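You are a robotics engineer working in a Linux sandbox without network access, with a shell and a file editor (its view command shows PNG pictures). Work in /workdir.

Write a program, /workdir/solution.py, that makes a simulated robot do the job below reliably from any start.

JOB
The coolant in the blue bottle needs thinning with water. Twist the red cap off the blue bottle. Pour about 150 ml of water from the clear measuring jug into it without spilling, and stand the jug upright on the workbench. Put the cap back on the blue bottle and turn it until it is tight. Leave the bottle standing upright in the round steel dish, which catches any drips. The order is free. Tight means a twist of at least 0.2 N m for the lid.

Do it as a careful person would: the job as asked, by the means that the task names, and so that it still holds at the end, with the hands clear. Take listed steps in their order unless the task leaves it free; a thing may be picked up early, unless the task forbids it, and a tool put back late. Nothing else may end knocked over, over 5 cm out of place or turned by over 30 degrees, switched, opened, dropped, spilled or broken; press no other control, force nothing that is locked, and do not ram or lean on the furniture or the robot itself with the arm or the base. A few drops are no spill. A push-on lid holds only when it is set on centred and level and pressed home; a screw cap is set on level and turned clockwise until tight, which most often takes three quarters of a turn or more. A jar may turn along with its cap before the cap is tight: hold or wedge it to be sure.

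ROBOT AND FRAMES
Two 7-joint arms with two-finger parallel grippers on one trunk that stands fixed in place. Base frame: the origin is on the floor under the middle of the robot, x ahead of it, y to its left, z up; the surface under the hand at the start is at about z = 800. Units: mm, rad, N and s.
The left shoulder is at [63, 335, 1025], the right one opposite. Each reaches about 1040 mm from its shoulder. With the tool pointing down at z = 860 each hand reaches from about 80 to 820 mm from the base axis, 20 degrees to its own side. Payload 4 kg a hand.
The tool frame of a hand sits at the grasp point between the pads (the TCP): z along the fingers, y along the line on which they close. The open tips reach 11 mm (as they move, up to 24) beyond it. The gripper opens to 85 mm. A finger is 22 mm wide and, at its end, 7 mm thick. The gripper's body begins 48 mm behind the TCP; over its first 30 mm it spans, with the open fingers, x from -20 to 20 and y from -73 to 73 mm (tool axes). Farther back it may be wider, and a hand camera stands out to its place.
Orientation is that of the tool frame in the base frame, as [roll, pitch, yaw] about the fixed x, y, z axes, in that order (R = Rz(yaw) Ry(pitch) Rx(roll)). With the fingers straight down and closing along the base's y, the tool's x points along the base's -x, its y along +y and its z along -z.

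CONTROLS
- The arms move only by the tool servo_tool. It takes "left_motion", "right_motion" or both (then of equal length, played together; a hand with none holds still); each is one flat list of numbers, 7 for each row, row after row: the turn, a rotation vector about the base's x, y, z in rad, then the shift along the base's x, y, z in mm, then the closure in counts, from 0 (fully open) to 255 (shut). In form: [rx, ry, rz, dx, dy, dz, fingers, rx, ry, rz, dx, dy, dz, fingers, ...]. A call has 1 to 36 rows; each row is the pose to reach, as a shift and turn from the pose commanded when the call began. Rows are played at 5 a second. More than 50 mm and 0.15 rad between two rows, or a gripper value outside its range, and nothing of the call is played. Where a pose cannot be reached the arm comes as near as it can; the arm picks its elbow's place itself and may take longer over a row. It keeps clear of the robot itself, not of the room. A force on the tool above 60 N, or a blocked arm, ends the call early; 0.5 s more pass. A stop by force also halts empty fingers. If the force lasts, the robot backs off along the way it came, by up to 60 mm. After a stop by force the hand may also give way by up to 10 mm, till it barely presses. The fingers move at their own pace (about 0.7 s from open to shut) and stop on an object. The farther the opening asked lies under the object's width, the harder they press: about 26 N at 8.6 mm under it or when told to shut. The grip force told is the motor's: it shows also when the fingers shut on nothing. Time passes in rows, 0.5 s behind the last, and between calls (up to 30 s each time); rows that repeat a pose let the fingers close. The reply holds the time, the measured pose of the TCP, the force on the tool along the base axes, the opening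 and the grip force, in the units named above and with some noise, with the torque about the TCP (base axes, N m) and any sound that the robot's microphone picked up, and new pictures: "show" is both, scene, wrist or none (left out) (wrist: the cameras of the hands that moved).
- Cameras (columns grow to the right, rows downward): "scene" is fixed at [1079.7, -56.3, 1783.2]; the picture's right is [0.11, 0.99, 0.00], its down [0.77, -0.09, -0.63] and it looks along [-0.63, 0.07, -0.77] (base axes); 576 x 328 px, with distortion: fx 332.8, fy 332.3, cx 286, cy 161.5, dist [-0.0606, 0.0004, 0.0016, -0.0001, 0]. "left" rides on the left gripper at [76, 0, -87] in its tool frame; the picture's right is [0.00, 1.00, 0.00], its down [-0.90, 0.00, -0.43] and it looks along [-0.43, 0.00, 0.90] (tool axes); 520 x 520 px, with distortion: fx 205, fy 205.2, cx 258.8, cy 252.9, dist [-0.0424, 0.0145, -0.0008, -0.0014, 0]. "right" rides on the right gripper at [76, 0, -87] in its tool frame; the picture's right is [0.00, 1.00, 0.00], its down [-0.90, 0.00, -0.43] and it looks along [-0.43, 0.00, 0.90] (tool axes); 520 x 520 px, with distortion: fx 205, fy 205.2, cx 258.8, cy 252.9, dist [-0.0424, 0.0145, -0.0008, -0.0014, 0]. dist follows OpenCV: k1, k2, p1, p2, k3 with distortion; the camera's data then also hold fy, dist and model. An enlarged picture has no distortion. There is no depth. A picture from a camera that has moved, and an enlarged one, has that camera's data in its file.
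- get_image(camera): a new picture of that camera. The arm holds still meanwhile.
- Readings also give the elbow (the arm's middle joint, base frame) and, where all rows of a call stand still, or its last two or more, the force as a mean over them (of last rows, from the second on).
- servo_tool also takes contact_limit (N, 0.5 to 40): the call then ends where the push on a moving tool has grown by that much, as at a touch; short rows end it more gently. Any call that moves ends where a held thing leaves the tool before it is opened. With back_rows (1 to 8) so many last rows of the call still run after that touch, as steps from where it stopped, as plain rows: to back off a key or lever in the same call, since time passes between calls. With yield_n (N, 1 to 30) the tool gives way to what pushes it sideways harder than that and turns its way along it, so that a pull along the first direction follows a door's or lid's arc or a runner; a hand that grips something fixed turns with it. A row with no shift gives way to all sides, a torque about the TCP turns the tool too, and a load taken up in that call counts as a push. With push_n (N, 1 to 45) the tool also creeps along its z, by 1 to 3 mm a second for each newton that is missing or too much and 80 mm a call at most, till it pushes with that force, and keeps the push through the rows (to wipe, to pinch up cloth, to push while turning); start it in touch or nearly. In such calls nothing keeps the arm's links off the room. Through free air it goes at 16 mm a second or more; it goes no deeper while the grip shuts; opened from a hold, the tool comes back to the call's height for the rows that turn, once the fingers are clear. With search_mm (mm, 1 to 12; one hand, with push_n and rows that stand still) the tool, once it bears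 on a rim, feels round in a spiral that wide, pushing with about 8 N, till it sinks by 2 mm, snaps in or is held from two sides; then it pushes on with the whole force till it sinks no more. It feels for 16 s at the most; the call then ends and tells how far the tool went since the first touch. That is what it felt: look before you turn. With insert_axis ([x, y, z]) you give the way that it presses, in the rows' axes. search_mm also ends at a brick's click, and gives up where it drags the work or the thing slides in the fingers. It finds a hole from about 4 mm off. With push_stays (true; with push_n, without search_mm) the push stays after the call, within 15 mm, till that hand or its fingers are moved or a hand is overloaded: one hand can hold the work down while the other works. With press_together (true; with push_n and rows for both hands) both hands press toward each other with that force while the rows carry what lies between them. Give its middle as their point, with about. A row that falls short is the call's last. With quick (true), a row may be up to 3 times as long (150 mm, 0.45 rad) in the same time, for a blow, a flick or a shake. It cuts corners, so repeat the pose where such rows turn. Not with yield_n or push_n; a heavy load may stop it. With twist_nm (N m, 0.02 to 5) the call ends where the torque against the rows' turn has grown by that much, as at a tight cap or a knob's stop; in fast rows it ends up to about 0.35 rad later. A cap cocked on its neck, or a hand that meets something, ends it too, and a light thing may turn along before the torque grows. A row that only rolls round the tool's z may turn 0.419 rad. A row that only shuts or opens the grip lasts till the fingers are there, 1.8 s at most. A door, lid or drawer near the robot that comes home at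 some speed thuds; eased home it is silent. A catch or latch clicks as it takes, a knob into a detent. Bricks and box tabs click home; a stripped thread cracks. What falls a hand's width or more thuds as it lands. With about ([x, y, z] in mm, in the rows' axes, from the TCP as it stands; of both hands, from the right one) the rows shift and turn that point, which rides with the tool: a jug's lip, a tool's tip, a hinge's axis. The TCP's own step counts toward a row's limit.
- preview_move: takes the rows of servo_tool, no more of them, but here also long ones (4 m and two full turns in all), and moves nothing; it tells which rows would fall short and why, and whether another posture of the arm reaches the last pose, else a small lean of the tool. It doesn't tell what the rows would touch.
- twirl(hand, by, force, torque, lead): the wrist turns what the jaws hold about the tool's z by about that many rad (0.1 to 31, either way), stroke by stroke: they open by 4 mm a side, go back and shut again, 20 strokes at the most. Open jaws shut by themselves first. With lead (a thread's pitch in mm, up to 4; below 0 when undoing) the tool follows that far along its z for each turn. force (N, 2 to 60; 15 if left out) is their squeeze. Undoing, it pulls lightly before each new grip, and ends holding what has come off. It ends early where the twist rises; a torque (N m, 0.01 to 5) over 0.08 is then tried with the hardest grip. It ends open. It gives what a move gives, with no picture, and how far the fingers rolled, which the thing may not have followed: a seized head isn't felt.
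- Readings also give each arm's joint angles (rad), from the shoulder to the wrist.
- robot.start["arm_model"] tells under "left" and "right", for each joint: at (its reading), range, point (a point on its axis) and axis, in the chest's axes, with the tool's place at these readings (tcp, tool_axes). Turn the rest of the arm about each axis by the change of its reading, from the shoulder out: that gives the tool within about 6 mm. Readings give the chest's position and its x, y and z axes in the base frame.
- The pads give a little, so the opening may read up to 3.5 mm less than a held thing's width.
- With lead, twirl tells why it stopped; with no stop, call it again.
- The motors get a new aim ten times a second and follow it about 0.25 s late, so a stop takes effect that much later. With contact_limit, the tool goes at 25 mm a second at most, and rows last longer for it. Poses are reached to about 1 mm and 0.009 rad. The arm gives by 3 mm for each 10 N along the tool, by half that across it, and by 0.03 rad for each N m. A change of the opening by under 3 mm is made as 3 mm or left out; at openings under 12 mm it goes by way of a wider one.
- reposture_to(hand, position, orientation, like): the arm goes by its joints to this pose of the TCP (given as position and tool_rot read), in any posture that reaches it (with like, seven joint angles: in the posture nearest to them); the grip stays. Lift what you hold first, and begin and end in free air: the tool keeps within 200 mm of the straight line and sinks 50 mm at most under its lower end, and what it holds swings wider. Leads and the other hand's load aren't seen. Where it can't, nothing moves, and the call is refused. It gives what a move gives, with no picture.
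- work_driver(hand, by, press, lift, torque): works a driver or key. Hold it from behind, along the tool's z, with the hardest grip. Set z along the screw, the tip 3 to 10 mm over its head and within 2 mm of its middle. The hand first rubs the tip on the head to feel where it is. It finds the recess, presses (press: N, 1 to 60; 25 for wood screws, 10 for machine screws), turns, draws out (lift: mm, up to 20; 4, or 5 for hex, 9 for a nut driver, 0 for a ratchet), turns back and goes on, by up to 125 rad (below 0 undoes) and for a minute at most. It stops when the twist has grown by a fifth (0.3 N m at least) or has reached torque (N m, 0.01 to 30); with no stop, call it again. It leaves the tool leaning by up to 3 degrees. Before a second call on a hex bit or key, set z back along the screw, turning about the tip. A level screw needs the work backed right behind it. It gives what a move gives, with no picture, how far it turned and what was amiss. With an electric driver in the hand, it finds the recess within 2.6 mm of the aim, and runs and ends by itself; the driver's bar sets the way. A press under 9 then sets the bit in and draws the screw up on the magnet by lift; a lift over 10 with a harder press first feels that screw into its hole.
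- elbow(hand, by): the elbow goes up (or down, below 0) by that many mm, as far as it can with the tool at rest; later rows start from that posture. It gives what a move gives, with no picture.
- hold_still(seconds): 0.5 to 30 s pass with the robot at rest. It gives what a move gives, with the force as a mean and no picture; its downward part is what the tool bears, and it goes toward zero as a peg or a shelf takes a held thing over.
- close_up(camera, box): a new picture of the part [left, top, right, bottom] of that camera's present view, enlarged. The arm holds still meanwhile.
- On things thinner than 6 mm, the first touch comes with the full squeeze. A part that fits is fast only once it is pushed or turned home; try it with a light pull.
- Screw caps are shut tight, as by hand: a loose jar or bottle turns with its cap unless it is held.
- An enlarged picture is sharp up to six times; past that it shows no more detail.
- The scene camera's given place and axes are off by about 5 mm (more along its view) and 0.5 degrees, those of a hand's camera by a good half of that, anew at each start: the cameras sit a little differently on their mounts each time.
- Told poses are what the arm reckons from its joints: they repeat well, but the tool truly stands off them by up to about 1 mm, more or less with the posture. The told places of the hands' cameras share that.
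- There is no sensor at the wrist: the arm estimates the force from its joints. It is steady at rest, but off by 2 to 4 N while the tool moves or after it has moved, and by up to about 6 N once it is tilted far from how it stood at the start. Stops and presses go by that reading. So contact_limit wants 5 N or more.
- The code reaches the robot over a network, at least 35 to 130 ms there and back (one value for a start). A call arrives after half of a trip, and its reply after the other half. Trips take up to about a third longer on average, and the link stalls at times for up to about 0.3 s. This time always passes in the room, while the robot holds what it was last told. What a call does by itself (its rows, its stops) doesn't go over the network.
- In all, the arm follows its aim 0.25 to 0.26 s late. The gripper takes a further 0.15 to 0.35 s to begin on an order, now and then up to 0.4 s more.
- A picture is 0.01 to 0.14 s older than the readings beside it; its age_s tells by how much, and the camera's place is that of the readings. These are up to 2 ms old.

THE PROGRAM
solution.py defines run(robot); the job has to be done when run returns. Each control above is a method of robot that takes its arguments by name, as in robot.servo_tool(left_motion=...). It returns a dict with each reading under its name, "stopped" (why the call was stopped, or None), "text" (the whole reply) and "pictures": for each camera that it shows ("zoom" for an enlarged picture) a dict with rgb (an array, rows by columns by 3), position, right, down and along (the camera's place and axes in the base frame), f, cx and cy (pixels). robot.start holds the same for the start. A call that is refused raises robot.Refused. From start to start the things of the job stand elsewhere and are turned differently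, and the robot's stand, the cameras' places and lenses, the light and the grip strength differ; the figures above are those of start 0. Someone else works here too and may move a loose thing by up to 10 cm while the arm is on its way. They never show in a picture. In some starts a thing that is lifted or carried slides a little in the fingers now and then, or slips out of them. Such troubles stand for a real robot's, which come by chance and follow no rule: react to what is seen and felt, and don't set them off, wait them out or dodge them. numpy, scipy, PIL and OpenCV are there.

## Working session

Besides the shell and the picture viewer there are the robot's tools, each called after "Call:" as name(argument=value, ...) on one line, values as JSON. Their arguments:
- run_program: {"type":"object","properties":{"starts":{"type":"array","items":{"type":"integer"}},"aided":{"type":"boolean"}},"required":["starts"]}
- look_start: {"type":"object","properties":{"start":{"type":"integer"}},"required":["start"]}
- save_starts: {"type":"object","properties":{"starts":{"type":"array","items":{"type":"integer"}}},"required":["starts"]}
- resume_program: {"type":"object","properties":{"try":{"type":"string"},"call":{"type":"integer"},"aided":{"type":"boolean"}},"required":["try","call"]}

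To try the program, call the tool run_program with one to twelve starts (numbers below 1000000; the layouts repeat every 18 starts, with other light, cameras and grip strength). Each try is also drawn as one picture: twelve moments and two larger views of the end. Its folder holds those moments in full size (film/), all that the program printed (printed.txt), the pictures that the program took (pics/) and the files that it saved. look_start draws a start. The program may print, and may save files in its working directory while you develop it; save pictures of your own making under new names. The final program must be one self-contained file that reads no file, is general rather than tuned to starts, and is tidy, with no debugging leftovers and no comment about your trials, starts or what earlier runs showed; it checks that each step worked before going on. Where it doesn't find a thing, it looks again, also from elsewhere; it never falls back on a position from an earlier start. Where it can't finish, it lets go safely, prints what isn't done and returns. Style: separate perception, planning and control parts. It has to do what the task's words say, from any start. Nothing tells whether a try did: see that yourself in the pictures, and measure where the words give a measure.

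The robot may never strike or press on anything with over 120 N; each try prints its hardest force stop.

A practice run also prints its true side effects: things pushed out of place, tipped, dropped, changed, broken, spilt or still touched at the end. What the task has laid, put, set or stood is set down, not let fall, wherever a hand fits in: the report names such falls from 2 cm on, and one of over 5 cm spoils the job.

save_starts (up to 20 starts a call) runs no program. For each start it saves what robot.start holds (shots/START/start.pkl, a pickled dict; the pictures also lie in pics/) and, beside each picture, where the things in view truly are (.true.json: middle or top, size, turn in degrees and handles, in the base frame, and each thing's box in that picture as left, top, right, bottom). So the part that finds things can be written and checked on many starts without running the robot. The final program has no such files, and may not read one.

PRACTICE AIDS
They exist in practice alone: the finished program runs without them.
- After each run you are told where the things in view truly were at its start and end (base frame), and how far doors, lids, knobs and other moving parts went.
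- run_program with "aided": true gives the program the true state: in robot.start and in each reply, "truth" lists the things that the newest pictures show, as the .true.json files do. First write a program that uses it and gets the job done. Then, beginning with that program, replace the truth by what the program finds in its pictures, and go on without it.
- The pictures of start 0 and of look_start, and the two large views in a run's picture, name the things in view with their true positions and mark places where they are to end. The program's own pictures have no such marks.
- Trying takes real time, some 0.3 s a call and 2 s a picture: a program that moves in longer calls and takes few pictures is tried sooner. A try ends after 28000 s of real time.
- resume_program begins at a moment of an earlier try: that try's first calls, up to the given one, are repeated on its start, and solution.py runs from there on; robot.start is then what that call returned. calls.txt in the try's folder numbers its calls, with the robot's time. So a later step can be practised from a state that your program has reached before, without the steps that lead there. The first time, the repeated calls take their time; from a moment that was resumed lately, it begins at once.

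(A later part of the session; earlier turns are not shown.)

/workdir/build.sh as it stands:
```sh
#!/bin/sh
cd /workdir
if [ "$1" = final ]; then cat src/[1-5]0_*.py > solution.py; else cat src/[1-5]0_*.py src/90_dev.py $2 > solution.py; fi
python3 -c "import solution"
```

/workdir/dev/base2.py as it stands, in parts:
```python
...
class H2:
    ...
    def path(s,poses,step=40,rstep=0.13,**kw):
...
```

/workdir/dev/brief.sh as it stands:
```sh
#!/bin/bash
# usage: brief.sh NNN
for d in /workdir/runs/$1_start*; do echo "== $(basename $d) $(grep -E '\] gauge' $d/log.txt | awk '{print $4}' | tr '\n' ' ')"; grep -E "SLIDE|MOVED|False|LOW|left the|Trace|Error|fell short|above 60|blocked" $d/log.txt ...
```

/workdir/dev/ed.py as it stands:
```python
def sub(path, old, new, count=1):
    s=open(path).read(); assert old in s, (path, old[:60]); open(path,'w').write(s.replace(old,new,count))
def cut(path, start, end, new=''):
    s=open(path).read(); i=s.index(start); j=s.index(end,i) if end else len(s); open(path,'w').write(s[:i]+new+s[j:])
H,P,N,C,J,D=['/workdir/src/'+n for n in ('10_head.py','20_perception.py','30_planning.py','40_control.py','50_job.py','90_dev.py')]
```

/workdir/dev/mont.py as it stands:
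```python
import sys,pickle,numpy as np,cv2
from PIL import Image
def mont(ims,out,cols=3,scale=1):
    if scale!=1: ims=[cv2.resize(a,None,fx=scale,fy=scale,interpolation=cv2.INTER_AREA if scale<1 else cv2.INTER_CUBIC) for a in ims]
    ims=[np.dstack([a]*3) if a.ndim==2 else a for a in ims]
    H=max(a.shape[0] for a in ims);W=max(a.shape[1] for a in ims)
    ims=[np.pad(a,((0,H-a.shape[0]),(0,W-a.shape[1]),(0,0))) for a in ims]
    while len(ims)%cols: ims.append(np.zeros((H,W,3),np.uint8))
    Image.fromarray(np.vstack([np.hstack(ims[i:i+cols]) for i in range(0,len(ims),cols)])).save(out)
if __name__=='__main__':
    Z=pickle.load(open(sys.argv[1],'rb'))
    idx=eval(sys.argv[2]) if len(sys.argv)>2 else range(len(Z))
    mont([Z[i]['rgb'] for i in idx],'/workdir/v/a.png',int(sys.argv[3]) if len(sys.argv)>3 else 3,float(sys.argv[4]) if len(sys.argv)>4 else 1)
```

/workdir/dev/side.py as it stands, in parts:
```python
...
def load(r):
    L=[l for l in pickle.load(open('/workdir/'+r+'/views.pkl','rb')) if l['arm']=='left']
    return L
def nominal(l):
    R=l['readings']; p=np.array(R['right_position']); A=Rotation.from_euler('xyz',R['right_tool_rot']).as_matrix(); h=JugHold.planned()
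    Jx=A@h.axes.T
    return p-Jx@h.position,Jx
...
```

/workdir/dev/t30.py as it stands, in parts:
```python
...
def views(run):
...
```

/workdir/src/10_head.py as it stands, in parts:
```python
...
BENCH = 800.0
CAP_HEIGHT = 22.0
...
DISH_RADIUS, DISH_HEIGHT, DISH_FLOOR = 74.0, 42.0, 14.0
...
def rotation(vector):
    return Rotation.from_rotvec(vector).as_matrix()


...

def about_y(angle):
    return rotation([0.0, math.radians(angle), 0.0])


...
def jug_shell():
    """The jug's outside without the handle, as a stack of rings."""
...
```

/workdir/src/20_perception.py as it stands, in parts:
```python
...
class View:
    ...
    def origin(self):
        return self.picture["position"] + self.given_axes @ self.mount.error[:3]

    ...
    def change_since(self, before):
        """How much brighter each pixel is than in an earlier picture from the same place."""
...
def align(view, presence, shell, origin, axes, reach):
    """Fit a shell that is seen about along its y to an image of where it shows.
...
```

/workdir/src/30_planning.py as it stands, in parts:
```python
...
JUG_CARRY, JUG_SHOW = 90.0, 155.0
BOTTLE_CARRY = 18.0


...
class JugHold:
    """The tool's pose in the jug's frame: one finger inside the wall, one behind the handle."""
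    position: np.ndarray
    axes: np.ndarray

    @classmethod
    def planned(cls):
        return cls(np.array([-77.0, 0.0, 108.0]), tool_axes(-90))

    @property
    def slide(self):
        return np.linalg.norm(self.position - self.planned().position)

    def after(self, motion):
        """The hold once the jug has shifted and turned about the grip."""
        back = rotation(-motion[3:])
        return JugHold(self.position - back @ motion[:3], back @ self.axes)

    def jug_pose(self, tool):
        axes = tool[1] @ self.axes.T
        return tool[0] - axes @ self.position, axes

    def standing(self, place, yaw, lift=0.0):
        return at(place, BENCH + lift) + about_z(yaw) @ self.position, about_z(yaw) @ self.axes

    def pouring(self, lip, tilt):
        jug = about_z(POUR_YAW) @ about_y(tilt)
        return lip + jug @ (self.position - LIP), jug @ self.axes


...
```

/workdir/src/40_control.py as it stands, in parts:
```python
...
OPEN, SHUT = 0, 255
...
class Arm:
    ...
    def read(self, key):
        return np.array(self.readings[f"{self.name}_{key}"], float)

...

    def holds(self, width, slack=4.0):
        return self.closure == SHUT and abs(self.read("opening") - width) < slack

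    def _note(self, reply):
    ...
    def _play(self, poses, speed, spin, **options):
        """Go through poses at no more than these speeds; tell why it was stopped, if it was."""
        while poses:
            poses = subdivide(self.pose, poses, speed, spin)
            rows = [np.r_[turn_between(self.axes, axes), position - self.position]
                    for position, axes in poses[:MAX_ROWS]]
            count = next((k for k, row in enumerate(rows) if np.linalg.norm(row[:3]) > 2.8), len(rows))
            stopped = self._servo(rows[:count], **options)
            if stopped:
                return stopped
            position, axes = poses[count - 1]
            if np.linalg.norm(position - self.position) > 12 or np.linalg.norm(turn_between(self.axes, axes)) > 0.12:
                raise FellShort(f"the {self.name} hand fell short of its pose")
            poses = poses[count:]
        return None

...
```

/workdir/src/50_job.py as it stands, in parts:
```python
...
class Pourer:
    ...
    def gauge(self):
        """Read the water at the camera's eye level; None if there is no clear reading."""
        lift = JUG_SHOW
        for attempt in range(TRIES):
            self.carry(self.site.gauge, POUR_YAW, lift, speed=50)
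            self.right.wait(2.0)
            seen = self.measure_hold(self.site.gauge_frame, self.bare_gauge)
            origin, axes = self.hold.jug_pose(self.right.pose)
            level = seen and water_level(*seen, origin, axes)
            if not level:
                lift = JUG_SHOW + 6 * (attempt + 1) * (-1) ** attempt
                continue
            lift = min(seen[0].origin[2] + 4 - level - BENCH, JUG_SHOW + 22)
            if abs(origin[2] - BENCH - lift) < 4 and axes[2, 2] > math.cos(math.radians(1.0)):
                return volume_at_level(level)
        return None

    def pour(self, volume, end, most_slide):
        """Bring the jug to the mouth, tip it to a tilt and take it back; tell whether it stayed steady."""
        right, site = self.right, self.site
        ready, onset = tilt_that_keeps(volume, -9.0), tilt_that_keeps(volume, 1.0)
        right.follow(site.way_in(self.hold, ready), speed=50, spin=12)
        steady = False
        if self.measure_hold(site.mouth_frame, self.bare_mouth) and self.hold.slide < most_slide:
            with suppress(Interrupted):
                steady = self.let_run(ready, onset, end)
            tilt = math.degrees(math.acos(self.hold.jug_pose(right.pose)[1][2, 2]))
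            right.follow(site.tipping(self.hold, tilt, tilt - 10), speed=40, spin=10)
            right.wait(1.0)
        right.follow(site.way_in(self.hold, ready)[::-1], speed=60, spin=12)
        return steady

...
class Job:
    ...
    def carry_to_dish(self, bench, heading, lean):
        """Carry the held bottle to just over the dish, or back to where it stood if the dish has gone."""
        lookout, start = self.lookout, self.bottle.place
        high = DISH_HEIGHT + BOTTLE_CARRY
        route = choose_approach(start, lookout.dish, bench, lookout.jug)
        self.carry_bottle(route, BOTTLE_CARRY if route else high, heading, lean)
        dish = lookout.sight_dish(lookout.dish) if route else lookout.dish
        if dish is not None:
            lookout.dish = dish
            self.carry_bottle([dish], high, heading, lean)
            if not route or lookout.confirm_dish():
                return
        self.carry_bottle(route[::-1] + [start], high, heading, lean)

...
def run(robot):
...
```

```bash
cd /workdir && sed -n '/locate_dish/,$p' runs/030_start136/log.txt | cut -c1-260; sed -n '148,158p' runs/030_start136/calls.txt | cut -c1-250; grep -n -B2 -A6 "15.6" runs/030_start127/log.txt | cut -c1-220 | head -30; python3 - <<'E'
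import pickle
L=pickle.load(open('runs/030_start136/views.pkl','rb'))
for v in L:
    if 150<=v['n']<=156: print(v['n'],v['tag'],{k:x for k,x in v['readings'].items() if k.startswith('right') and 'joint' not in k})
E
```

```text
[141 t348] locate_dish  err [0.2 0.1]
[145 t353] locate_bottle  err [-0.6  0.2] -0.5 ([475.0, 18.0, 911.0], -96.0, 0)
[151 t361] take_bottle True err [-0.7  0.5] -0.5 ([475.0, 18.0, 911.0], -96.0, 0)
  MOVED [154 t366] coolant bottle [495.   4. 912.] [528. -45. 920.] 29 hand [ 558.8  -73.1 1054.3] move<carry_bottle<carry_to_dish
  MOVED [154 t366] lid [ 495.    4. 1016.] [ 557.  -86. 1011.] 29 hand [ 558.8  -73.1 1054.3] move<carry_bottle<carry_to_dish
  [156 t367] servo_tool move<carry_bottle<carry_to_dish | stopped in row 5 (right hand): the held thing left the tool; the commanded pose is now the measured one  R [556.8, -71.2, 1066.5] 0.0
  MOVED [156 t367] coolant bottle [528. -45. 920.] [502.  -6. 911.] 0 hand [ 556.8  -71.2 1066.5] move<carry_bottle<carry_to_dish
  MOVED [156 t367] lid [ 557.  -86. 1011.] [ 502.   -6. 1016.] 0 hand [ 556.8  -71.2 1066.5] move<carry_bottle<carry_to_dish
[160 t372] locate_dish  err [0.3 0.1]
[161 t372] in_dish False ([502.0, -6.0, 1016.0], 125.0, 0) ([502.0, -6.0, 911.0], -105.0, 0)
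[163 t374] locate_dish  err [0.  0.1]
[169 t378] locate_bottle  err [ 0.2 -0.2] -0.5 ([502.0, -6.0, 911.0], -105.0, 0)
[175 t385] take_bottle True err [-1.   0.9] -0.5 ([503.0, -7.0, 912.0], -105.0, 0)
[181 t394] confirm_dish True 
  [182 t396] servo_tool feel<lower<set_down | touch  R [672.1, -220.1, 1078.3] 39.6
  [183 t400] servo_tool feel<lower<set_down | touch  R [672.2, -220.1, 1042.8] 39.6
[187 t404] locate_dish  err [0.2 0.2]
[188 t404] in_dish True ([675.0, -222.0, 1029.0], 126.0, 0) ([675.0, -222.0, 925.0], -105.0, 0)
cpu 13.6
148 355.8 s close_up
149 356.7 s servo_tool
150 358.7 s servo_tool
151 361.0 s servo_tool
152 362.5 s servo_tool
153 364.0 s servo_tool
154 365.9 s servo_tool
155 366.0 s close_up
156 367.4 s servo_tool
157 369.5 s servo_tool
158 370.7 s servo_tool
6-[25 t39] locate_bottle  err [-1.3 -0.6] 1.0 ([528.0, 35.0, 911.0], 129.0, 0)
7-[31 t46] take_bottle True err [-2.1 -1.4] 1.0 ([528.0, 35.0, 912.0], 129.0, 0)
8:  SLIDE [32 t48] coolant bottle [-2.  -0.7 15.6] 0 39.0 move<carry_bottle<bring_bottle
9:  SLIDE [32 t48] lid [-0.6 -0.5 15.6] 0 39.0 move<carry_bottle<bring_bottle
10-  [36 t56] servo_tool feel<lower<set_down | touch  R [489.9, 40.8, 1042.9] 39.0
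11-  [37 t57] servo_tool feel<lower<set_down | touch  R [489.9, 40.6, 1042.8] 39.0
12-[41 t62] locate_bottle  err [-1.8 -0.3] -0.5 ([490.0, 41.0, 911.0], 86.0, 0)
13-[51 t76] calibrate_camera True err [-0.7 -1. ] -0.5 ([490.0, 41.0, 911.0], 86.0, 0)
14-[62 t92] grasp_side True err [-0.5 -0.9] -0.5 ([489.0, 41.0, 912.0], 86.0, 0) 57.0 Lmount [ 0.5 -1.5  3.1]
15-  [69 t136] twirl twirl<uncap | it has come off its thread and is still held ['fingers rolled: -6.126', 'strokes: 4'] R [489.3, 39.6, 1037.0] 39.0
155 sight_dish<carry_to_dish<stand_in_dish {'right_position': [558.8, -73.1, 1054.3], 'right_tool_rot': [3.136, -0.192, 0.178], 'right_contact_force': [2.0, -0.2, 10.5], 'right_torque': [-0.16, 0.06, 0.01], 'right_opening': 0.0, 'right_gripper_force': 28.6, 'right_elbow': [225.8, -229.0, 1398.0], 'right_mean force': [0.06, -0.14, -0.38]}
```

```bash
cd /workdir && sed -n '/take  /,/\] add/p' runs/030_start132/log.txt | cut -c1-170; grep -A4 -B3 "measure_hold False" runs/030_start139/log.txt | cut -c1-170; cat dev/t30.py
```

```text
[79 t183] take  
  SLIDE [81 t189] measuring jug [0.6 0.9 8.4] 2 49.0 move<carry<present
[85 t198] measure_hold True hold [-1.1  0.   8.3] pitch 2.7 w49.0 tilt 3.0 z 144 err [ 2.6  0.8 -1.6] T3
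[88 t203] measure_hold True hold [-0.9  0.   8.3] pitch 2.7 w49.0 tilt 0.1 z 158 err [ 2.3  0.  -2.2] T1
[88 t203] gauge 295.8 
  [93 t219] servo_tool feel<lower<put_back | touch  R [513.2, -246.7, 914.4] 49.0
[95 t222] put_back  
[98 t228] locate_jug  err [-1.8 -0.5] -0.4 s0.98 ([483.0, -301.0, 872.0], 61.0, 0)
[101 t236] confirm_jug True 
[104 t242] take  
  SLIDE [106 t249] measuring jug [ 1.3  1.  10.3] 2 49.0 move<carry<present
[110 t257] measure_hold True hold [-1.   0.   7.8] pitch 2.4 w49.0 tilt 2.4 z 143 err [ 2.1  0.5 -1.7] T3
[113 t263] measure_hold True hold [-1.   0.   7.7] pitch 2.6 w49.0 tilt 0.6 z 158 err [ 2.4  0.4 -1.8] T1
[113 t263] gauge 295.5 
[115 t272] measure_hold True hold [-0.6  0.   4.1] pitch 2.6 w49.0 tilt 50.9 z 215 err [2.2 0.3 2.1] T51
[125 t306] pour True 
[128 t310] measure_hold True hold [-1.2  0.  10.6] pitch 2.7 w49.0 tilt 0.3 z 148 err [ 2.  -0.8 -1.8] T0
  SLIDE [129 t312] measuring jug [-1.1  1.7  5. ] 2 48.2 move<carry<gauge
[131 t315] measure_hold True hold [-1.1  0.  12.5] pitch 3.8 w48.2 tilt 1.6 z 172 err [ 1.4 -1.2 -2.4] T2
  [132 t317] servo_tool move<carry<gauge |  ['right hand out of reach, approached as far as the arm can: row 1 (row 1: joint 6 at its end (1 is at the shoulder); short by
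[134 t319] measure_hold True hold [-1.2  0.  12.4] pitch 3.8 w48.2 tilt 1.6 z 172 err [ 1.5 -1.2 -2.4] T2
  [135 t321] servo_tool move<carry<gauge |  ['right hand out of reach, approached as far as the arm can: row 1 (row 1: joint 6 at its end (1 is at the shoulder); short by
[137 t324] measure_hold True hold [-1.2  0.  12.1] pitch 3.8 w48.2 tilt 1.5 z 172 err [ 1.5 -1.2 -1.9] T2
  [138 t325] servo_tool move<carry<gauge |  ['right hand out of reach, approached as far as the arm can: row 1 (row 1: joint 6 at its end (1 is at the shoulder); short by
[140 t328] measure_hold True hold [-1.3  0.  12.3] pitch 3.9 w48.2 tilt 1.4 z 172 err [ 1.7 -0.6 -2.2] T2
[140 t328] gauge  
  [145 t344] servo_tool feel<lower<put_back | touch  R [514.1, -246.0, 918.2] 48.2
[147 t347] put_back  
[150 t354] locate_jug  err [-1.3 -0.6] -0.0 s0.98 ([485.0, -301.0, 872.0], 57.0, 0)
[153 t361] confirm_jug True 
[156 t368] take  
  SLIDE [158 t374] measuring jug [-0.   0.8  6.3] 1 49.0 move<carry<present
[162 t383] measure_hold True hold [-0.3  0.   7.3] pitch 1.5 w49.0 tilt 1.6 z 146 err [ 2.1 -0.7 -2.3] T2
[165 t388] measure_hold True hold [-0.2  0.   6.9] pitch 1.5 w49.0 tilt 0.3 z 178 err [ 1.6 -0.4 -2.1] T0
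[165 t388] gauge 149.5 
[165 t388] add 146.3 
[83 t195] gauge 338.1 
[85 t203] measure_hold True hold [0.9 0.  2.6] pitch 0.0 w49.7 tilt 49.0 z 206 err [ 1.2 -0.1 -1.7] T49
[94 t236] pour True 
[97 t239] measure_hold False hold [0.9 0.  2.6] pitch 0.0 w49.7 tilt 0.2 z 155 err [ 0.5 -0.  -1.6] T0
[100 t244] measure_hold True hold [1.1 0.  2.8] pitch 0.2 w49.7 tilt 0.3 z 160 err [-0.1 -0.4 -2. ] T0
[103 t249] measure_hold True hold [1.6 0.  3.1] pitch -0.0 w49.7 tilt 0.2 z 171 err [ 0.6  0.1 -1.6] T0
[103 t249] gauge 179.0 
[103 t249] add 159.1 
import sys; sys.path.insert(0,'/workdir/dev')
from side import *
def views(run):
    L=load(run); out=[]
    bg=[l for l in L if l['tag'].startswith('add')]
    def V(l):
        m=Mount(); m.error=l['mount']; return View(l['pic'],m)
    for l in L:
        if l['tag'].startswith('measure_hold'):
            out.append((l,V(l),V(bg[0 if 'gauge' in l['tag'] else 1])))
    return out
if __name__=='__main__':
    ims=[]
    for l,v,b in views(sys.argv[1]):
        if 'gauge' not in l['tag']: continue
        d=v.change_since(b); o,J=nominal(l); PIV=JugHold.planned().position
        mo,sh=align(v, np.tanh(np.abs(d) / 0.05), jug_shell() - PIV, o+J@PIV, J, (8, 22, 6))
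        J2=J@rotation(mo[3:]); o2=o+J@(PIV+mo[:3])-J2@PIV
        lv=water_level(v,d,o2,J2)
        print(l['n'],mo[:3].round(1),np.degrees(mo[3:]).round(1),round(sh,2),lv,lv and volume_at_level(lv),((o2+J2@[-14,0,72.5]-l['truth']['measuring jug']['centre'])@J).round(1))
        im=np.dstack([np.uint8(np.clip(128+d*800,0,255))]*3); W=jug_shell()@J2.T+o2; k,n=outline(v,W)
        for p in v.project(W.reshape(-1,3)[k]): cv2.circle(im,tuple(np.int32(np.round(p))),1,(0,255,0),-1)
        ims.append((np.array(l['pic']['rgb']),im))
    ims=ims[-3:]
    mont([a for a,_ in ims]+[b for _,b in ims],'v/a.png',len(ims),0.8)
```

```bash
cd /workdir && cat dev/side.py | head -30; cat > dev/t34.py <<'E'
import sys; sys.path.insert(0,'/workdir/dev')
from t30 import *
from multiprocessing import Pool
def one(run):
    out=[]
    for l,v,b in views(run):
        d=v.change_since(b); o,J=nominal(l); PIV=JugHold.planned().position
        mo,sh=align(v, np.tanh(np.abs(d) / 0.05), jug_shell() - PIV, o+J@PIV, J, (8, 22, 6))
        J2=J@rotation(mo[3:]); o2=o+J@(PIV+mo[:3])-J2@PIV
        err=((o2+J2@[-14,0,72.5]-l['truth']['measuring jug']['centre'])@J)
        out.append((sh,run[-12:],l['n'],l['tag'][13:18],mo[:3].round(1),err.round(1)))
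    return out
if __name__=='__main__':
    R=sum(Pool(8).map(one,sys.argv[1:]),[])
    R.sort(key=lambda r:r[0])
    for r in R[:22]: print(round(r[0],2),*r[1:])
    print(len(R), np.percentile([r[0] for r in R],[5,25,50,75]))
    print('worst err'); 
    for r in sorted(R,key=lambda r:-abs(r[5][2]+1)-abs(r[5][0]-1.5))[:6]: print(round(r[0],2),*r[1:])
E
nproc; python3 dev/t34.py runs/029_* runs/030_* runs/023_*
```

```text
import sys; sys.path.insert(0,'/workdir'); sys.path.insert(0,'/workdir/dev')
from solution import *
from mont import mont
import pickle

def jug_rings(r0=51.5, r1=60.0, z0=113., sl=12.5, pw=2.0, top=145.5, cr=4.0):
    heights = np.r_[0, 1, 2.5, np.arange(5, 146, 2.5)]
    angle = wrap(np.arange(120) * 3.0)
    rings = []
    for z in heights:
        spout = sl * np.clip((z - z0) / (145 - z0), 0, 1) ** pw * np.exp(-(angle / SPOUT_WIDTH) ** 2)
        r = r0 + (r1 - r0) * z / 145 - (cr - math.sqrt(max(cr * cr - max(cr - z, 0) ** 2, 0)))
        rings.append(ring(r + spout, z * top / 145, 120))
    return np.array(rings)

def pix(image, p):
    return map_coordinates(image, [p[..., 1], p[..., 0]], order=1, cval=np.nan)

def change(view, before):
    size = view.smooth.shape[:2]
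    grid = np.stack(np.meshgrid(np.arange(size[1]), np.arange(size[0])), -1)
    where = before.project(before.origin + 1000 * view.rays(grid)).astype(np.float32)
    old = cv2.remap(before.smooth, where, None, cv2.INTER_LINEAR, borderMode=cv2.BORDER_REPLICATE)
    ratio = np.log((view.smooth + 40) / (old + 40))
    return ratio

def outline(view, rings):
    mask = np.max([view.silhouette(rings[k:k + 2].reshape(-1, 3)) for k in range(len(rings) - 1)], axis=0)
    pixels = view.project(rings.reshape(-1, 3))
    depth = pix(distance_transform_edt(mask), pixels)
2
0.56 023_start111 86 gauge [  0.2  -4.7 -27.1] [ 1.8 -5.9  6.8]
0.57 023_start111 89 gauge [ -0.1  -3.6 -29.4] [ 1.7 -4.6  4. ]
0.57 030_start129 98 gauge [-0.8 -4.1 -7.1] [ 0.  -2.7 -1.3]
0.59 023_start111 95 gauge [ -0.3  -3.4 -30.1] [ 2.  -4.3  2.9]
0.61 023_start111 92 gauge [ -0.2  -3.6 -29.6] [ 1.7 -4.6  3.8]
0.62 030_start138 101 gauge [-0.9 -0.9 -0.9] [ 0.5 -1.6 -0.9]
0.62 029_start125 168 gauge [-0.4 -1.1 -1.7] [ 1.5  0.  -1.1]
0.62 023_start113 137 gauge [-3.1  2.9 -2.1] [-2.   2.6  0.9]
0.63 030_start129 101 gauge [-0.6 -5.1 -7.1] [ 0.7 -3.2 -2.2]
0.63 030_start130 111 gauge [-1.7 -2.  -2.7] [ 0.4 -1.7 -1.8]
0.63 023_start113 134 gauge [-3.1  2.7 -1.9] [-1.6  3.   1. ]
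0.64 030_start130 128 gauge [ -0.2  -2.9 -10.2] [ 0.6 -1.4 -1.9]
0.64 030_start139 97 gauge [-1.3 -3.9 -2.3] [ 0.  -4.  -1.6]
0.65 023_start115 137 gauge [-1.5 -0.8 -4.7] [-0.6  0.5  0.5]
0.65 029_start131 165 gauge [-0.4 -0.7 -2.4] [ 1.5 -1.2 -0.8]
0.65 030_start138 84 gauge [-0.6 -1.3 -1. ] [ 1.2 -2.  -0.8]
0.66 023_start109 86 gauge [ 0.3 -0.8 -1. ] [ 1.6 -1.7 -0.2]
0.66 029_start131 133 gauge [-0.5 -1.  -2.8] [ 1.1 -1.  -1.5]
0.66 030_start137 103 gauge [-1.9 -0.  -1.9] [ 0.4 -0.3 -0.7]
0.66 029_start125 165 gauge [-0.4 -1.  -1.5] [ 1.6  0.6 -0.9]
0.67 023_start113 119 gauge [-1.3 -0.9 -1.9] [ 0.9 -2.5 -1.8]
0.68 029_start131 147 gauge [-0.5 -0.9 -2.3] [ 1.7 -1.1 -1.5]
175 [0.63066667 0.70759342 0.76855895 0.80786026]
worst err
0.56 023_start111 86 gauge [  0.2  -4.7 -27.1] [ 1.8 -5.9  6.8]
0.62 023_start113 137 gauge [-3.1  2.9 -2.1] [-2.   2.6  0.9]
0.57 023_start111 89 gauge [ -0.1  -3.6 -29.4] [ 1.7 -4.6  4. ]
0.63 023_start113 134 gauge [-3.1  2.7 -1.9] [-1.6  3.   1. ]
0.61 023_start111 92 gauge [ -0.2  -3.6 -29.6] [ 1.7 -4.6  3.8]
0.88 023_start115 103 pour< [-0.7 -0.1 -8.7] [-0.3  1.9 -3.9]
```

```bash
cd /workdir/dev && python3 - <<'E'
from ed import *
sub(N, 'BOTTLE_CARRY = 18.0\n', 'BOTTLE_CARRY, OVER_DISH = CAP_HEIGHT + 10, DISH_HEIGHT + CAP_HEIGHT  # clear even if the cap slides in the fingers\n')
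sub(J, '''        high = DISH_HEIGHT + BOTTLE_CARRY
''', '')
sub(J, 'BOTTLE_CARRY if route else high', 'BOTTLE_CARRY if route else OVER_DISH')
sub(J, '[dish], high,', '[dish], OVER_DISH,')
sub(J, '[start], high,', '[start], OVER_DISH,')
sub(J, '''            if abs(origin[2] - BENCH - lift) < 4 and axes[2, 2] > math.cos(math.radians(1.0)):
''', '''            if abs(origin[2] - BENCH - lift) < 4 + 1.5 * attempt and tilt_of(axes) < 1.0 + 0.4 * attempt:
''')
sub(J, '''tilt = math.degrees(math.acos(self.hold.jug_pose(right.pose)[1][2, 2]))''', '''tilt = tilt_of(self.hold.jug_pose(right.pose)[1])''')
sub(H, '''def about_y(angle):''', '''def tilt_of(axes):
    return math.degrees(math.acos(np.clip(axes[2, 2], -1, 1)))


def about_y(angle):''')
sub(C, '''        while poses:
            poses = subdivide''', '''        loaded = self.loaded
        while poses:
            poses = subdivide''')
sub(C, '''            if stopped:
                return stopped
            position, axes = poses[count - 1]''', '''            if stopped or loaded and not self.loaded:
                return stopped or "the load has left the fingers"
            position, axes = poses[count - 1]''')
sub(C, '''    def holds(self, width, slack=4.0):
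        return self.closure == SHUT and abs(self.read("opening") - width) < slack
''', '''    @property
    def loaded(self):
        return self.closure == SHUT and self.read("opening") > 10

    def holds(self, width, slack=4.0):
        return self.loaded and abs(self.read("opening") - width) < slack
''')
E
cd .. && ./build.sh dev
```

```text
(no output)
```

Call:
run_program(starts=[136,141,142,143,144,145,146,147,148,149,150,151], aided=true)

```text
start 136: the program ran to its end; ended at 68 s after 41 calls; force stops 0; side effects: motor oil tipped; motor oil was dropped, not set down; picture: runs/031_start136/film.png
truly, at the start (base frame, mm): coolant bottle middle [383.0, -97.0, 911.0], turned -73.0 degrees; measuring jug middle [447.0, -437.0, 872.0], turned -16.0 degrees; workbench top [733.0, 226.0, 800.0], turned -90.0 degrees; steel parts dish middle [675.0, -220.0, 821.0], turned -90.0 degrees; lid middle [383.0, -97.0, 1015.0], turned -73.0 degrees
truly, at the end (base frame, mm): coolant bottle middle [604.0, 8.0, 842.0], turned -92.0 degrees; measuring jug middle [447.0, -437.0, 872.0], turned -16.0 degrees; workbench top [733.0, 226.0, 800.0], turned -90.0 degrees; steel parts dish middle [675.0, -220.0, 821.0], turned -90.0 degrees; pliers middle [622.0, -412.0, 808.0], turned -82.0 degrees
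truly, parts that move: new pump inlet nut turns from 0 (shut) to 360 (open) degrees: -0 at the start, -0 to -0 on the way, -0 at the end; new pump soap barb slides from 0 (shut) to 0 (open) mm: 0 at the start, 0 to 0 on the way, 0 at the end
Stopped, as the bottle was not found standing on the bench. Not done: steady the bottle; take the cap off; pour the water in; stand the jug on the bench; screw the cap on tight; stand the bottle in the dish.

start 141: the program ran to its end; ended at 366 s after 157 calls; force stops 0; side effects: none; picture: runs/031_start141/film.png
truly, at the start (base frame, mm): coolant bottle middle [449.0, -168.0, 911.0], turned -37.0 degrees; measuring jug middle [472.0, -364.0, 872.0], turned 53.0 degrees; workbench top [732.0, 277.0, 800.0], turned -90.0 degrees; steel parts dish middle [701.0, -160.0, 821.0], turned 177.0 degrees; lid middle [449.0, -168.0, 1015.0], turned -38.0 degrees
truly, at the end (base frame, mm): coolant bottle middle [701.0, -161.0, 925.0], turned -97.0 degrees; measuring jug middle [473.0, -363.0, 872.0], turned 55.0 degrees; workbench top [732.0, 277.0, 800.0], turned -90.0 degrees; steel parts dish middle [701.0, -160.0, 821.0], turned 177.0 degrees; lid middle [701.0, -161.0, 1029.0], turned 118.0 degrees; new pump inlet nut middle [711.0, 43.0, 937.0], turned to -0.0 degrees (shut 0.0, open 360.0); new pump soap barb middle [803.0, -34.0, 880.0], slid to 0.0 (shut 0.0, open 0.0); extension bar middle [602.0, 50.0, 807.0], turned 2.0 degrees; spanner middle [625.0, 280.0, 804.0], turned -86.0 degrees; new pump middle [800.0, 50.0, 876.0], turned 110.0 degrees; socket middle [715.0, 208.0, 813.0], turned -75.0 degrees; socket middle [719.0, 172.0, 813.0], turned -55.0 degrees; socket middle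 [719.0, 244.0, 813.0], turned -95.0 degrees; pliers middle [623.0, -362.0, 808.0], turned -82.0 degrees; socket middle [715.0, 280.0, 813.0], turned -115.0 degrees; funnel middle [920.0, -180.0, 862.0], turned -60.0 degrees
truly, parts that move: new pump inlet nut turns from 0 (shut) to 360 (open) degrees: -0 at the start, -0 to -0 on the way, -0 at the end; new pump soap barb slides from 0 (shut) to 0 (open) mm: 0 at the start, 0 to 0 on the way, 0 at the end
Poured about 143 ml.
The job is done.

start 142: the program ran to its end; ended at 366 s after 159 calls; force stops 0; side effects: none; picture: runs/031_start142/film.png
truly, at the start (base frame, mm): coolant bottle middle [501.0, -92.0, 911.0], turned 24.0 degrees; measuring jug middle [445.0, -378.0, 872.0], turned -99.0 degrees; workbench top [783.0, 226.0, 800.0], turned -90.0 degrees; steel parts dish middle [725.0, -220.0, 821.0], turned -90.0 degrees; lid middle [501.0, -92.0, 1015.0], turned 24.0 degrees
truly, at the end (base frame, mm): coolant bottle middle [725.0, -220.0, 925.0], turned 84.0 degrees; measuring jug middle [444.0, -379.0, 872.0], turned -99.0 degrees; workbench top [783.0, 226.0, 800.0], turned -90.0 degrees; steel parts dish middle [725.0, -220.0, 821.0], turned -90.0 degrees; lid middle [725.0, -220.0, 1029.0], turned -51.0 degrees; new pump inlet nut middle [761.0, -7.0, 937.0], turned to -0.0 degrees (shut 0.0, open 360.0); new pump soap barb middle [853.0, -85.0, 880.0], slid to 0.0 (shut 0.0, open 0.0); spanner middle [675.0, 230.0, 804.0], turned -86.0 degrees; pliers middle [672.0, -412.0, 808.0], turned -82.0 degrees; new pump middle [850.0, 0.0, 876.0], turned 110.0 degrees; extension bar middle [652.0, 0.0, 807.0], turned 2.0 degrees; socket middle [765.0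, 158.0, 813.0], turned -75.0 degrees; socket middle [769.0, 194.0, 813.0], turned -95.0 degrees; socket middle [765.0, 230.0, 813.0], turned -115.0 degrees; funnel middle [970.0, -230.0, 862.0], turned -60.0 degrees; socket middle [769.0, 122.0, 813.0], turned -55.0 degrees
truly, parts that move: new pump inlet nut turns from 0 (shut) to 360 (open) degrees: -0 at the start, -0 to -0 on the way, -0 at the end; new pump soap barb slides from 0 (shut) to 0 (open) mm: 0 at the start, 0 to 0 on the way, 0 at the end
Poured about 149 ml.
The job is done.

start 143: the program ran to its end; ended at 378 s after 163 calls; force stops 0; side effects: none; picture: runs/031_start143/film.png
truly, at the start (base frame, mm): coolant bottle middle [546.0, -150.0, 911.0], turned 138.0 degrees; measuring jug middle [484.0, -393.0, 872.0], turned -68.0 degrees; workbench top [783.0, 276.0, 800.0], turned -90.0 degrees; steel parts dish middle [763.0, -167.0, 821.0], turned -98.0 degrees; lid middle [546.0, -150.0, 1015.0], turned 138.0 degrees
truly, at the end (base frame, mm): coolant bottle middle [761.0, -169.0, 925.0], turned 84.0 degrees; measuring jug middle [485.0, -393.0, 872.0], turned -69.0 degrees; workbench top [783.0, 276.0, 800.0], turned -90.0 degrees; steel parts dish middle [763.0, -167.0, 821.0], turned -98.0 degrees; lid middle [761.0, -169.0, 1029.0], turned -95.0 degrees; new pump inlet nut middle [761.0, 43.0, 937.0], turned to -0.0 degrees (shut 0.0, open 360.0); new pump soap barb middle [853.0, -35.0, 880.0], slid to 0.0 (shut 0.0, open 0.0); extension bar middle [652.0, 50.0, 807.0], turned 2.0 degrees; new pump middle [850.0, 50.0, 876.0], turned 110.0 degrees; spanner middle [675.0, 280.0, 804.0], turned -86.0 degrees; pliers middle [672.0, -362.0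, 808.0], turned -82.0 degrees; funnel middle [970.0, -180.0, 862.0], turned -60.0 degrees; socket middle [765.0, 208.0, 813.0], turned -75.0 degrees; socket middle [769.0, 172.0, 813.0], turned -55.0 degrees; socket middle [769.0, 244.0, 813.0], turned -95.0 degrees; socket middle [765.0, 280.0, 813.0], turned -115.0 degrees
truly, parts that move: new pump inlet nut turns from 0 (shut) to 360 (open) degrees: -0 at the start, -0 to -0 on the way, -0 at the end; new pump soap barb slides from 0 (shut) to 0 (open) mm: 0 at the start, 0 to 0 on the way, 0 at the end
Poured about 144 ml.
The job is done.

start 144: the program ran to its end; ended at 363 s after 158 calls; force stops 0; side effects: none; picture: runs/031_start144/film.png
truly, at the start (base frame, mm): coolant bottle middle [523.0, -48.0, 911.0], turned -20.0 degrees; measuring jug middle [412.0, -254.0, 872.0], turned -142.0 degrees; workbench top [733.0, 326.0, 800.0], turned -90.0 degrees; steel parts dish middle [675.0, -120.0, 821.0], turned -90.0 degrees; lid middle [523.0, -48.0, 1015.0], turned -20.0 degrees
truly, at the end (base frame, mm): coolant bottle middle [673.0, -120.0, 925.0], turned -97.0 degrees; measuring jug middle [412.0, -255.0, 872.0], turned -143.0 degrees; workbench top [733.0, 326.0, 800.0], turned -90.0 degrees; steel parts dish middle [675.0, -120.0, 821.0], turned -90.0 degrees; lid middle [673.0, -120.0, 1029.0], turned 94.0 degrees; new pump inlet nut middle [711.0, 93.0, 937.0], turned to -0.0 degrees (shut 0.0, open 360.0); extension bar middle [602.0, 100.0, 807.0], turned 2.0 degrees; new pump soap barb middle [803.0, 15.0, 880.0], slid to 0.0 (shut 0.0, open 0.0); spanner middle [625.0, 330.0, 804.0], turned -86.0 degrees; pliers middle [623.0, -312.0, 808.0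], turned -82.0 degrees; socket middle [719.0, 222.0, 813.0], turned -55.0 degrees; socket middle [715.0, 258.0, 813.0], turned -75.0 degrees; new pump middle [800.0, 100.0, 876.0], turned 110.0 degrees; socket middle [719.0, 294.0, 813.0], turned -95.0 degrees; socket middle [715.0, 330.0, 813.0], turned -115.0 degrees; funnel middle [920.0, -130.0, 862.0], turned -60.0 degrees
truly, parts that move: new pump inlet nut turns from 0 (shut) to 360 (open) degrees: -0 at the start, -0 to -0 on the way, -0 at the end; new pump soap barb slides from 0 (shut) to 0 (open) mm: 0 at the start, 0 to 0 on the way, 0 at the end
Poured about 162 ml.
The job is done.

start 145: the program ran to its end; ended at 397 s after 164 calls; force stops 0; side effects: none; picture: runs/031_start145/film.png
truly, at the start (base frame, mm): coolant bottle middle [576.0, 27.0, 911.0], turned 130.0 degrees; measuring jug middle [542.0, -211.0, 872.0], turned 159.0 degrees; workbench top [833.0, 226.0, 800.0], turned -90.0 degrees; steel parts dish middle [775.0, -220.0, 821.0], turned -90.0 degrees; lid middle [576.0, 27.0, 1015.0], turned 130.0 degrees
truly, at the end (base frame, mm): coolant bottle middle [741.0, -60.0, 911.0], turned 98.0 degrees; measuring jug middle [541.0, -210.0, 872.0], turned 160.0 degrees; workbench top [833.0, 226.0, 800.0], turned -90.0 degrees; steel parts dish middle [775.0, -220.0, 821.0], turned -90.0 degrees; lid middle [741.0, -60.0, 1015.0], turned -35.0 degrees; new pump inlet nut middle [811.0, -7.0, 937.0], turned to 3.5 degrees (shut 0.0, open 360.0); new pump middle [900.0, 0.0, 876.0], turned 110.0 degrees; new pump soap barb middle [903.0, -85.0, 880.0], slid to 0.0 (shut 0.0, open 0.0); extension bar middle [701.0, 0.0, 807.0], turned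 2.0 degrees; socket middle [819.0, 122.0, 813.0], turned -55.0 degrees; socket middle [815.0, 158.0, 813.0], turned -75.0 degrees; socket middle [819.0, 194.0, 813.0], turned -95.0 degrees; spanner middle [725.0, 230.0, 804.0], turned -86.0 degrees; socket middle [815.0, 230.0, 813.0], turned -115.0 degrees; funnel middle [1020.0, -230.0, 862.0], turned -60.0 degrees
truly, parts that move: new pump inlet nut turns from 0 (shut) to 360 (open) degrees: -0 at the start, -0 to 4.8 on the way, 3.5 at the end; new pump soap barb slides from 0 (shut) to 0 (open) mm: 0 at the start, 0 to 0 on the way, 0 at the end
Poured about 147 ml.
Stopped, as the right hand fell short of its pose. Not done: stand the bottle in the dish.

start 146: the program ran to its end; ended at 391 s after 166 calls; force stops 0; side effects: none; picture: runs/031_start146/film.png
truly, at the start (base frame, mm): coolant bottle middle [417.0, -64.0, 911.0], turned -115.0 degrees; measuring jug middle [482.0, -258.0, 872.0], turned 97.0 degrees; workbench top [783.0, 276.0, 800.0], turned -90.0 degrees; steel parts dish middle [739.0, -172.0, 821.0], turned -85.0 degrees; lid middle [417.0, -64.0, 1015.0], turned -115.0 degrees
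truly, at the end (base frame, mm): coolant bottle middle [739.0, -172.0, 925.0], turned -96.0 degrees; measuring jug middle [482.0, -256.0, 872.0], turned 96.0 degrees; workbench top [783.0, 276.0, 800.0], turned -90.0 degrees; steel parts dish middle [739.0, -172.0, 821.0], turned -85.0 degrees; lid middle [739.0, -172.0, 1029.0], turned 83.0 degrees; new pump inlet nut middle [761.0, 43.0, 937.0], turned to -0.0 degrees (shut 0.0, open 360.0); new pump soap barb middle [853.0, -35.0, 880.0], slid to 0.0 (shut 0.0, open 0.0); extension bar middle [652.0, 50.0, 807.0], turned 2.0 degrees; spanner middle [675.0, 280.0, 804.0], turned -86.0 degrees; pliers middle [672.0, -362.0, 808.0], turned -82.0 degrees; new pump middle [850.0, 50.0, 876.0], turned 110.0 degrees; funnel middle [970.0, -180.0, 862.0], turned -60.0 degrees; socket middle [765.0, 208.0, 813.0], turned -75.0 degrees; socket middle [769.0, 172.0, 813.0], turned -55.0 degrees; socket middle [769.0, 244.0, 813.0], turned -95.0 degrees; socket middle [765.0, 280.0, 813.0], turned -115.0 degrees
truly, parts that move: new pump inlet nut turns from 0 (shut) to 360 (open) degrees: -0 at the start, -0 to -0 on the way, -0 at the end; new pump soap barb slides from 0 (shut) to 0 (open) mm: 0 at the start, 0 to 0 on the way, 0 at the end
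Poured about 152 ml.
The job is done.

start 147: the program ran to its end; ended at 409 s after 163 calls; force stops 0; side effects: none; picture: runs/031_start147/film.png
truly, at the start (base frame, mm): coolant bottle middle [547.0, 105.0, 911.0], turned -59.0 degrees; measuring jug middle [575.0, -285.0, 872.0], turned 124.0 degrees; workbench top [833.0, 326.0, 800.0], turned -90.0 degrees; steel parts dish middle [775.0, -120.0, 821.0], turned -90.0 degrees; lid middle [547.0, 105.0, 1015.0], turned -59.0 degrees
truly, at the end (base frame, mm): coolant bottle middle [775.0, -119.0, 925.0], turned -97.0 degrees; measuring jug middle [573.0, -285.0, 872.0], turned 125.0 degrees; workbench top [833.0, 326.0, 800.0], turned -90.0 degrees; steel parts dish middle [775.0, -120.0, 821.0], turned -90.0 degrees; lid middle [775.0, -119.0, 1029.0], turned 87.0 degrees; new pump inlet nut middle [811.0, 93.0, 937.0], turned to -0.0 degrees (shut 0.0, open 360.0); new pump soap barb middle [903.0, 15.0, 880.0], slid to 0.0 (shut 0.0, open 0.0); extension bar middle [702.0, 100.0, 807.0], turned 2.0 degrees; pliers middle [723.0, -312.0, 808.0], turned -82.0 degrees; new pump middle [900.0, 100.0, 876.0], turned 110.0 degrees; spanner middle [725.0, 330.0, 804.0], turned -86.0 degrees; funnel middle [1020.0, -130.0, 862.0], turned -60.0 degrees; socket middle [819.0, 222.0, 813.0], turned -55.0 degrees; socket middle [815.0, 258.0, 813.0], turned -75.0 degrees; socket middle [819.0, 294.0, 813.0], turned -95.0 degrees; socket middle [815.0, 330.0, 813.0], turned -115.0 degrees
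truly, parts that move: new pump inlet nut turns from 0 (shut) to 360 (open) degrees: -0 at the start, -0 to -0 on the way, -0 at the end; new pump soap barb slides from 0 (shut) to 0 (open) mm: 0 at the start, 0 to 0 on the way, 0 at the end
Poured about 151 ml.
The job is done.

start 148: the program ran to its end; ended at 423 s after 180 calls; force stops 0; side effects: none; picture: runs/031_start148/film.png
truly, at the start (base frame, mm): coolant bottle middle [543.0, -156.0, 911.0], turned 24.0 degrees; measuring jug middle [567.0, -311.0, 872.0], turned -180.0 degrees; workbench top [833.0, 276.0, 800.0], turned -90.0 degrees; steel parts dish middle [807.0, -175.0, 821.0], turned -170.0 degrees; lid middle [543.0, -156.0, 1015.0], turned 24.0 degrees
truly, at the end (base frame, mm): coolant bottle middle [807.0, -175.0, 925.0], turned 84.0 degrees; measuring jug middle [557.0, -307.0, 872.0], turned -174.0 degrees; workbench top [833.0, 276.0, 800.0], turned -90.0 degrees; steel parts dish middle [807.0, -175.0, 821.0], turned -170.0 degrees; lid middle [807.0, -175.0, 1029.0], turned -89.0 degrees; new pump inlet nut middle [811.0, 43.0, 937.0], turned to -0.0 degrees (shut 0.0, open 360.0); new pump soap barb middle [903.0, -35.0, 880.0], slid to 0.0 (shut 0.0, open 0.0); extension bar middle [702.0, 50.0, 807.0], turned 2.0 degrees; new pump middle [900.0, 50.0, 876.0], turned 110.0 degrees; pliers middle [722.0, -362.0, 808.0], turned -82.0 degrees; funnel middle [1020.0, -180.0, 862.0], turned -60.0 degrees; spanner middle [725.0, 280.0, 804.0], turned -86.0 degrees; socket middle [819.0, 172.0, 813.0], turned -55.0 degrees; socket middle [815.0, 208.0, 813.0], turned -75.0 degrees; socket middle [819.0, 244.0, 813.0], turned -95.0 degrees;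 socket middle [815.0, 280.0, 813.0], turned -115.0 degrees
truly, parts that move: new pump inlet nut turns from 0 (shut) to 360 (open) degrees: -0 at the start, -0 to -0 on the way, -0 at the end; new pump soap barb slides from 0 (shut) to 0 (open) mm: 0 at the start, 0 to 0 on the way, 0 at the end
Poured about 157 ml.
The job is done.

start 149: the program ran to its end; ended at 400 s after 166 calls; force stops 0; side effects: none; picture: runs/031_start149/film.png
truly, at the start (base frame, mm): coolant bottle middle [495.0, -260.0, 911.0], turned -25.0 degrees; measuring jug middle [460.0, -428.0, 872.0], turned -46.0 degrees; workbench top [783.0, 226.0, 800.0], turned -90.0 degrees; steel parts dish middle [725.0, -220.0, 821.0], turned -90.0 degrees; lid middle [495.0, -260.0, 1015.0], turned -25.0 degrees
truly, at the end (base frame, mm): coolant bottle middle [724.0, -222.0, 925.0], turned -96.0 degrees; measuring jug middle [458.0, -427.0, 872.0], turned -46.0 degrees; workbench top [783.0, 226.0, 800.0], turned -90.0 degrees; steel parts dish middle [725.0, -220.0, 821.0], turned -90.0 degrees; lid middle [724.0, -222.0, 1029.0], turned 129.0 degrees; new pump inlet nut middle [761.0, -7.0, 937.0], turned to -0.0 degrees (shut 0.0, open 360.0); new pump soap barb middle [853.0, -85.0, 880.0], slid to 0.0 (shut 0.0, open 0.0); spanner middle [675.0, 230.0, 804.0], turned -86.0 degrees; pliers middle [672.0, -412.0, 808.0], turned -82.0 degrees; new pump middle [850.0, 0.0, 876.0], turned 110.0 degrees; extension bar middle [652.0, 0.0, 807.0], turned 2.0 degrees; socket middle [765.0, 158.0, 813.0], turned -75.0 degrees; socket middle [769.0, 194.0, 813.0], turned -95.0 degrees; socket middle [765.0, 230.0, 813.0], turned -115.0 degrees; funnel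 middle [970.0, -230.0, 862.0], turned -60.0 degrees; socket middle [769.0, 122.0, 813.0], turned -55.0 degrees
truly, parts that move: new pump inlet nut turns from 0 (shut) to 360 (open) degrees: -0 at the start, -0 to -0 on the way, -0 at the end; new pump soap barb slides from 0 (shut) to 0 (open) mm: 0 at the start, 0 to 0 on the way, 0 at the end
Poured about 145 ml.
The job is done.

start 150: the program ran to its end; ended at 357 s after 157 calls; force stops 0; side effects: none; picture: runs/031_start150/film.png
truly, at the start (base frame, mm): coolant bottle middle [494.0, -90.0, 911.0], turned 3.0 degrees; measuring jug middle [482.0, -302.0, 872.0], turned 60.0 degrees; workbench top [833.0, 326.0, 800.0], turned -90.0 degrees; steel parts dish middle [775.0, -120.0, 821.0], turned -90.0 degrees; lid middle [494.0, -90.0, 1015.0], turned 3.0 degrees
truly, at the end (base frame, mm): coolant bottle middle [775.0, -124.0, 925.0], turned 85.0 degrees; measuring jug middle [482.0, -303.0, 872.0], turned 60.0 degrees; workbench top [833.0, 326.0, 800.0], turned -90.0 degrees; steel parts dish middle [775.0, -120.0, 821.0], turned -90.0 degrees; lid middle [775.0, -124.0, 1029.0], turned -87.0 degrees; new pump inlet nut middle [811.0, 93.0, 937.0], turned to -0.0 degrees (shut 0.0, open 360.0); new pump soap barb middle [903.0, 15.0, 880.0], slid to 0.0 (shut 0.0, open 0.0); extension bar middle [702.0, 100.0, 807.0], turned 2.0 degrees; pliers middle [723.0, -312.0, 808.0], turned -82.0 degrees; new pump middle [900.0, 100.0, 876.0], turned 110.0 degrees; funnel middle [1020.0, -130.0, 862.0], turned -60.0 degrees; spanner middle [725.0, 330.0, 804.0], turned -86.0 degrees; socket middle [819.0, 222.0, 813.0], turned -55.0 degrees; socket middle [815.0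, 258.0, 813.0], turned -75.0 degrees; socket middle [819.0, 294.0, 813.0], turned -95.0 degrees
truly, parts that move: new pump inlet nut turns from 0 (shut) to 360 (open) degrees: -0 at the start, -0 to -0 on the way, -0 at the end; new pump soap barb slides from 0 (shut) to 0 (open) mm: 0 at the start, 0 to 0 on the way, 0 at the end
Poured about 147 ml.
The job is done.

start 151: the program ran to its end; ended at 380 s after 163 calls; force stops 0; side effects: none; picture: runs/031_start151/film.png
truly, at the start (base frame, mm): coolant bottle middle [387.0, -112.0, 911.0], turned -40.0 degrees; measuring jug middle [416.0, -331.0, 872.0], turned -173.0 degrees; workbench top [733.0, 326.0, 800.0], turned -90.0 degrees; steel parts dish middle [675.0, -120.0, 821.0], turned -90.0 degrees; lid middle [387.0, -112.0, 1015.0], turned -40.0 degrees
truly, at the end (base frame, mm): coolant bottle middle [675.0, -121.0, 925.0], turned -97.0 degrees; measuring jug middle [417.0, -331.0, 872.0], turned -173.0 degrees; workbench top [733.0, 326.0, 800.0], turned -90.0 degrees; steel parts dish middle [675.0, -120.0, 821.0], turned -90.0 degrees; lid middle [675.0, -121.0, 1029.0], turned 131.0 degrees; new pump inlet nut middle [711.0, 93.0, 937.0], turned to -0.0 degrees (shut 0.0, open 360.0); extension bar middle [602.0, 100.0, 807.0], turned 2.0 degrees; new pump soap barb middle [803.0, 15.0, 880.0], slid to 0.0 (shut 0.0, open 0.0); spanner middle [625.0, 330.0, 804.0], turned -86.0 degrees; pliers middle [623.0, -312.0, 808.0], turned -82.0 degrees; socket middle [719.0, 222.0, 813.0], turned -55.0 degrees; socket middle [715.0, 258.0, 813.0], turned -75.0 degrees; new pump middle [800.0, 100.0, 876.0], turned 110.0 degrees; socket middle [719.0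, 294.0, 813.0], turned -95.0 degrees; socket middle [715.0, 330.0, 813.0], turned -115.0 degrees; funnel middle [920.0, -130.0, 862.0], turned -60.0 degrees
truly, parts that move: new pump inlet nut turns from 0 (shut) to 360 (open) degrees: -0 at the start, -0 to -0 on the way, -0 at the end; new pump soap barb slides from 0 (shut) to 0 (open) mm: 0 at the start, 0 to 0 on the way, 0 at the end
Poured about 166 ml.
The job is done.
```

```bash
cd /workdir; dev/brief.sh 031
```

```text
== 031_start136 
  [23 t45] servo_tool move<carry_bottle<bring_bottle | stopped in row 5 (right hand): the held thing left the tool; the commanded pose is now the measured one ['heard: th
  MOVED [24 t47] lid [706.  18. 854.] [707.   5. 855.] 83 hand [ 478.4   17.1 1061.2] grip<let_go_and_rise<set_down
== 031_start141 302.7 159.3 
  SLIDE [59 t136] lid [ 0.8  0.8 -5.1] 0 38.8 move<travel<park_cap
  SLIDE [89 t221] measuring jug [1.9 1.2 5.9] 69 48.8 let_run<pour<add
[93 t233] pour False 
  SLIDE [119 t285] lid [-0.3  0.2 -5.4] 0 38.8 move<travel<seat_cap
  SLIDE [124 t292] coolant bottle [  0.   -0.4 -18.5] 0 38.8 feel<seat_cap<recap
== 031_start142 328.3 179.0 
== 031_start143 320.3 175.9 
== 031_start144 370.6 208.9 
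== 031_start145 283.7 136.2 
  SLIDE [155 t385] coolant bottle [-18.7   1.3 -12.3] 13 39.2 move<carry_bottle<carry_to_dish
  SLIDE [160 t391] coolant bottle [-3.7  0.3 -2.4] 15 39.6 feel<lower<set_down
== 031_start146 302.3 150.4 
  SLIDE [134 t314] coolant bottle [ -1.4  -1.6 -15.6] 0 39.2 feel_round<seat_cap<recap
== 031_start147 355.9 204.6 
  SLIDE [60 t151] lid [ -0.3  -0.  -10.3] 1 38.7 move<lower<park_cap
  SLIDE [87 t225] measuring jug [ 0.8  1.5 10.6] 51 48.9 pour<add<pour_water
== 031_start148 346.8 189.6 
  SLIDE [60 t144] lid [-0.1 -0.6 -4.9] 0 38.9 sweep<travel<park_cap
  SLIDE [79 t184] measuring jug [-1.3  2.6 28.2] 5 48.4 move<carry<present
  SLIDE [123 t302] measuring jug [-0.4  1.4  5.1] 2 49.3 turn<put_back<stand_jug
== 031_start149 292.7 147.7 
  SLIDE [133 t320] coolant bottle [ -1.5  -0.4 -15.2] 0 39.3 feel_round<seat_cap<recap
== 031_start150 335.2 188.5 
== 031_start151 360.9 195.2 
```

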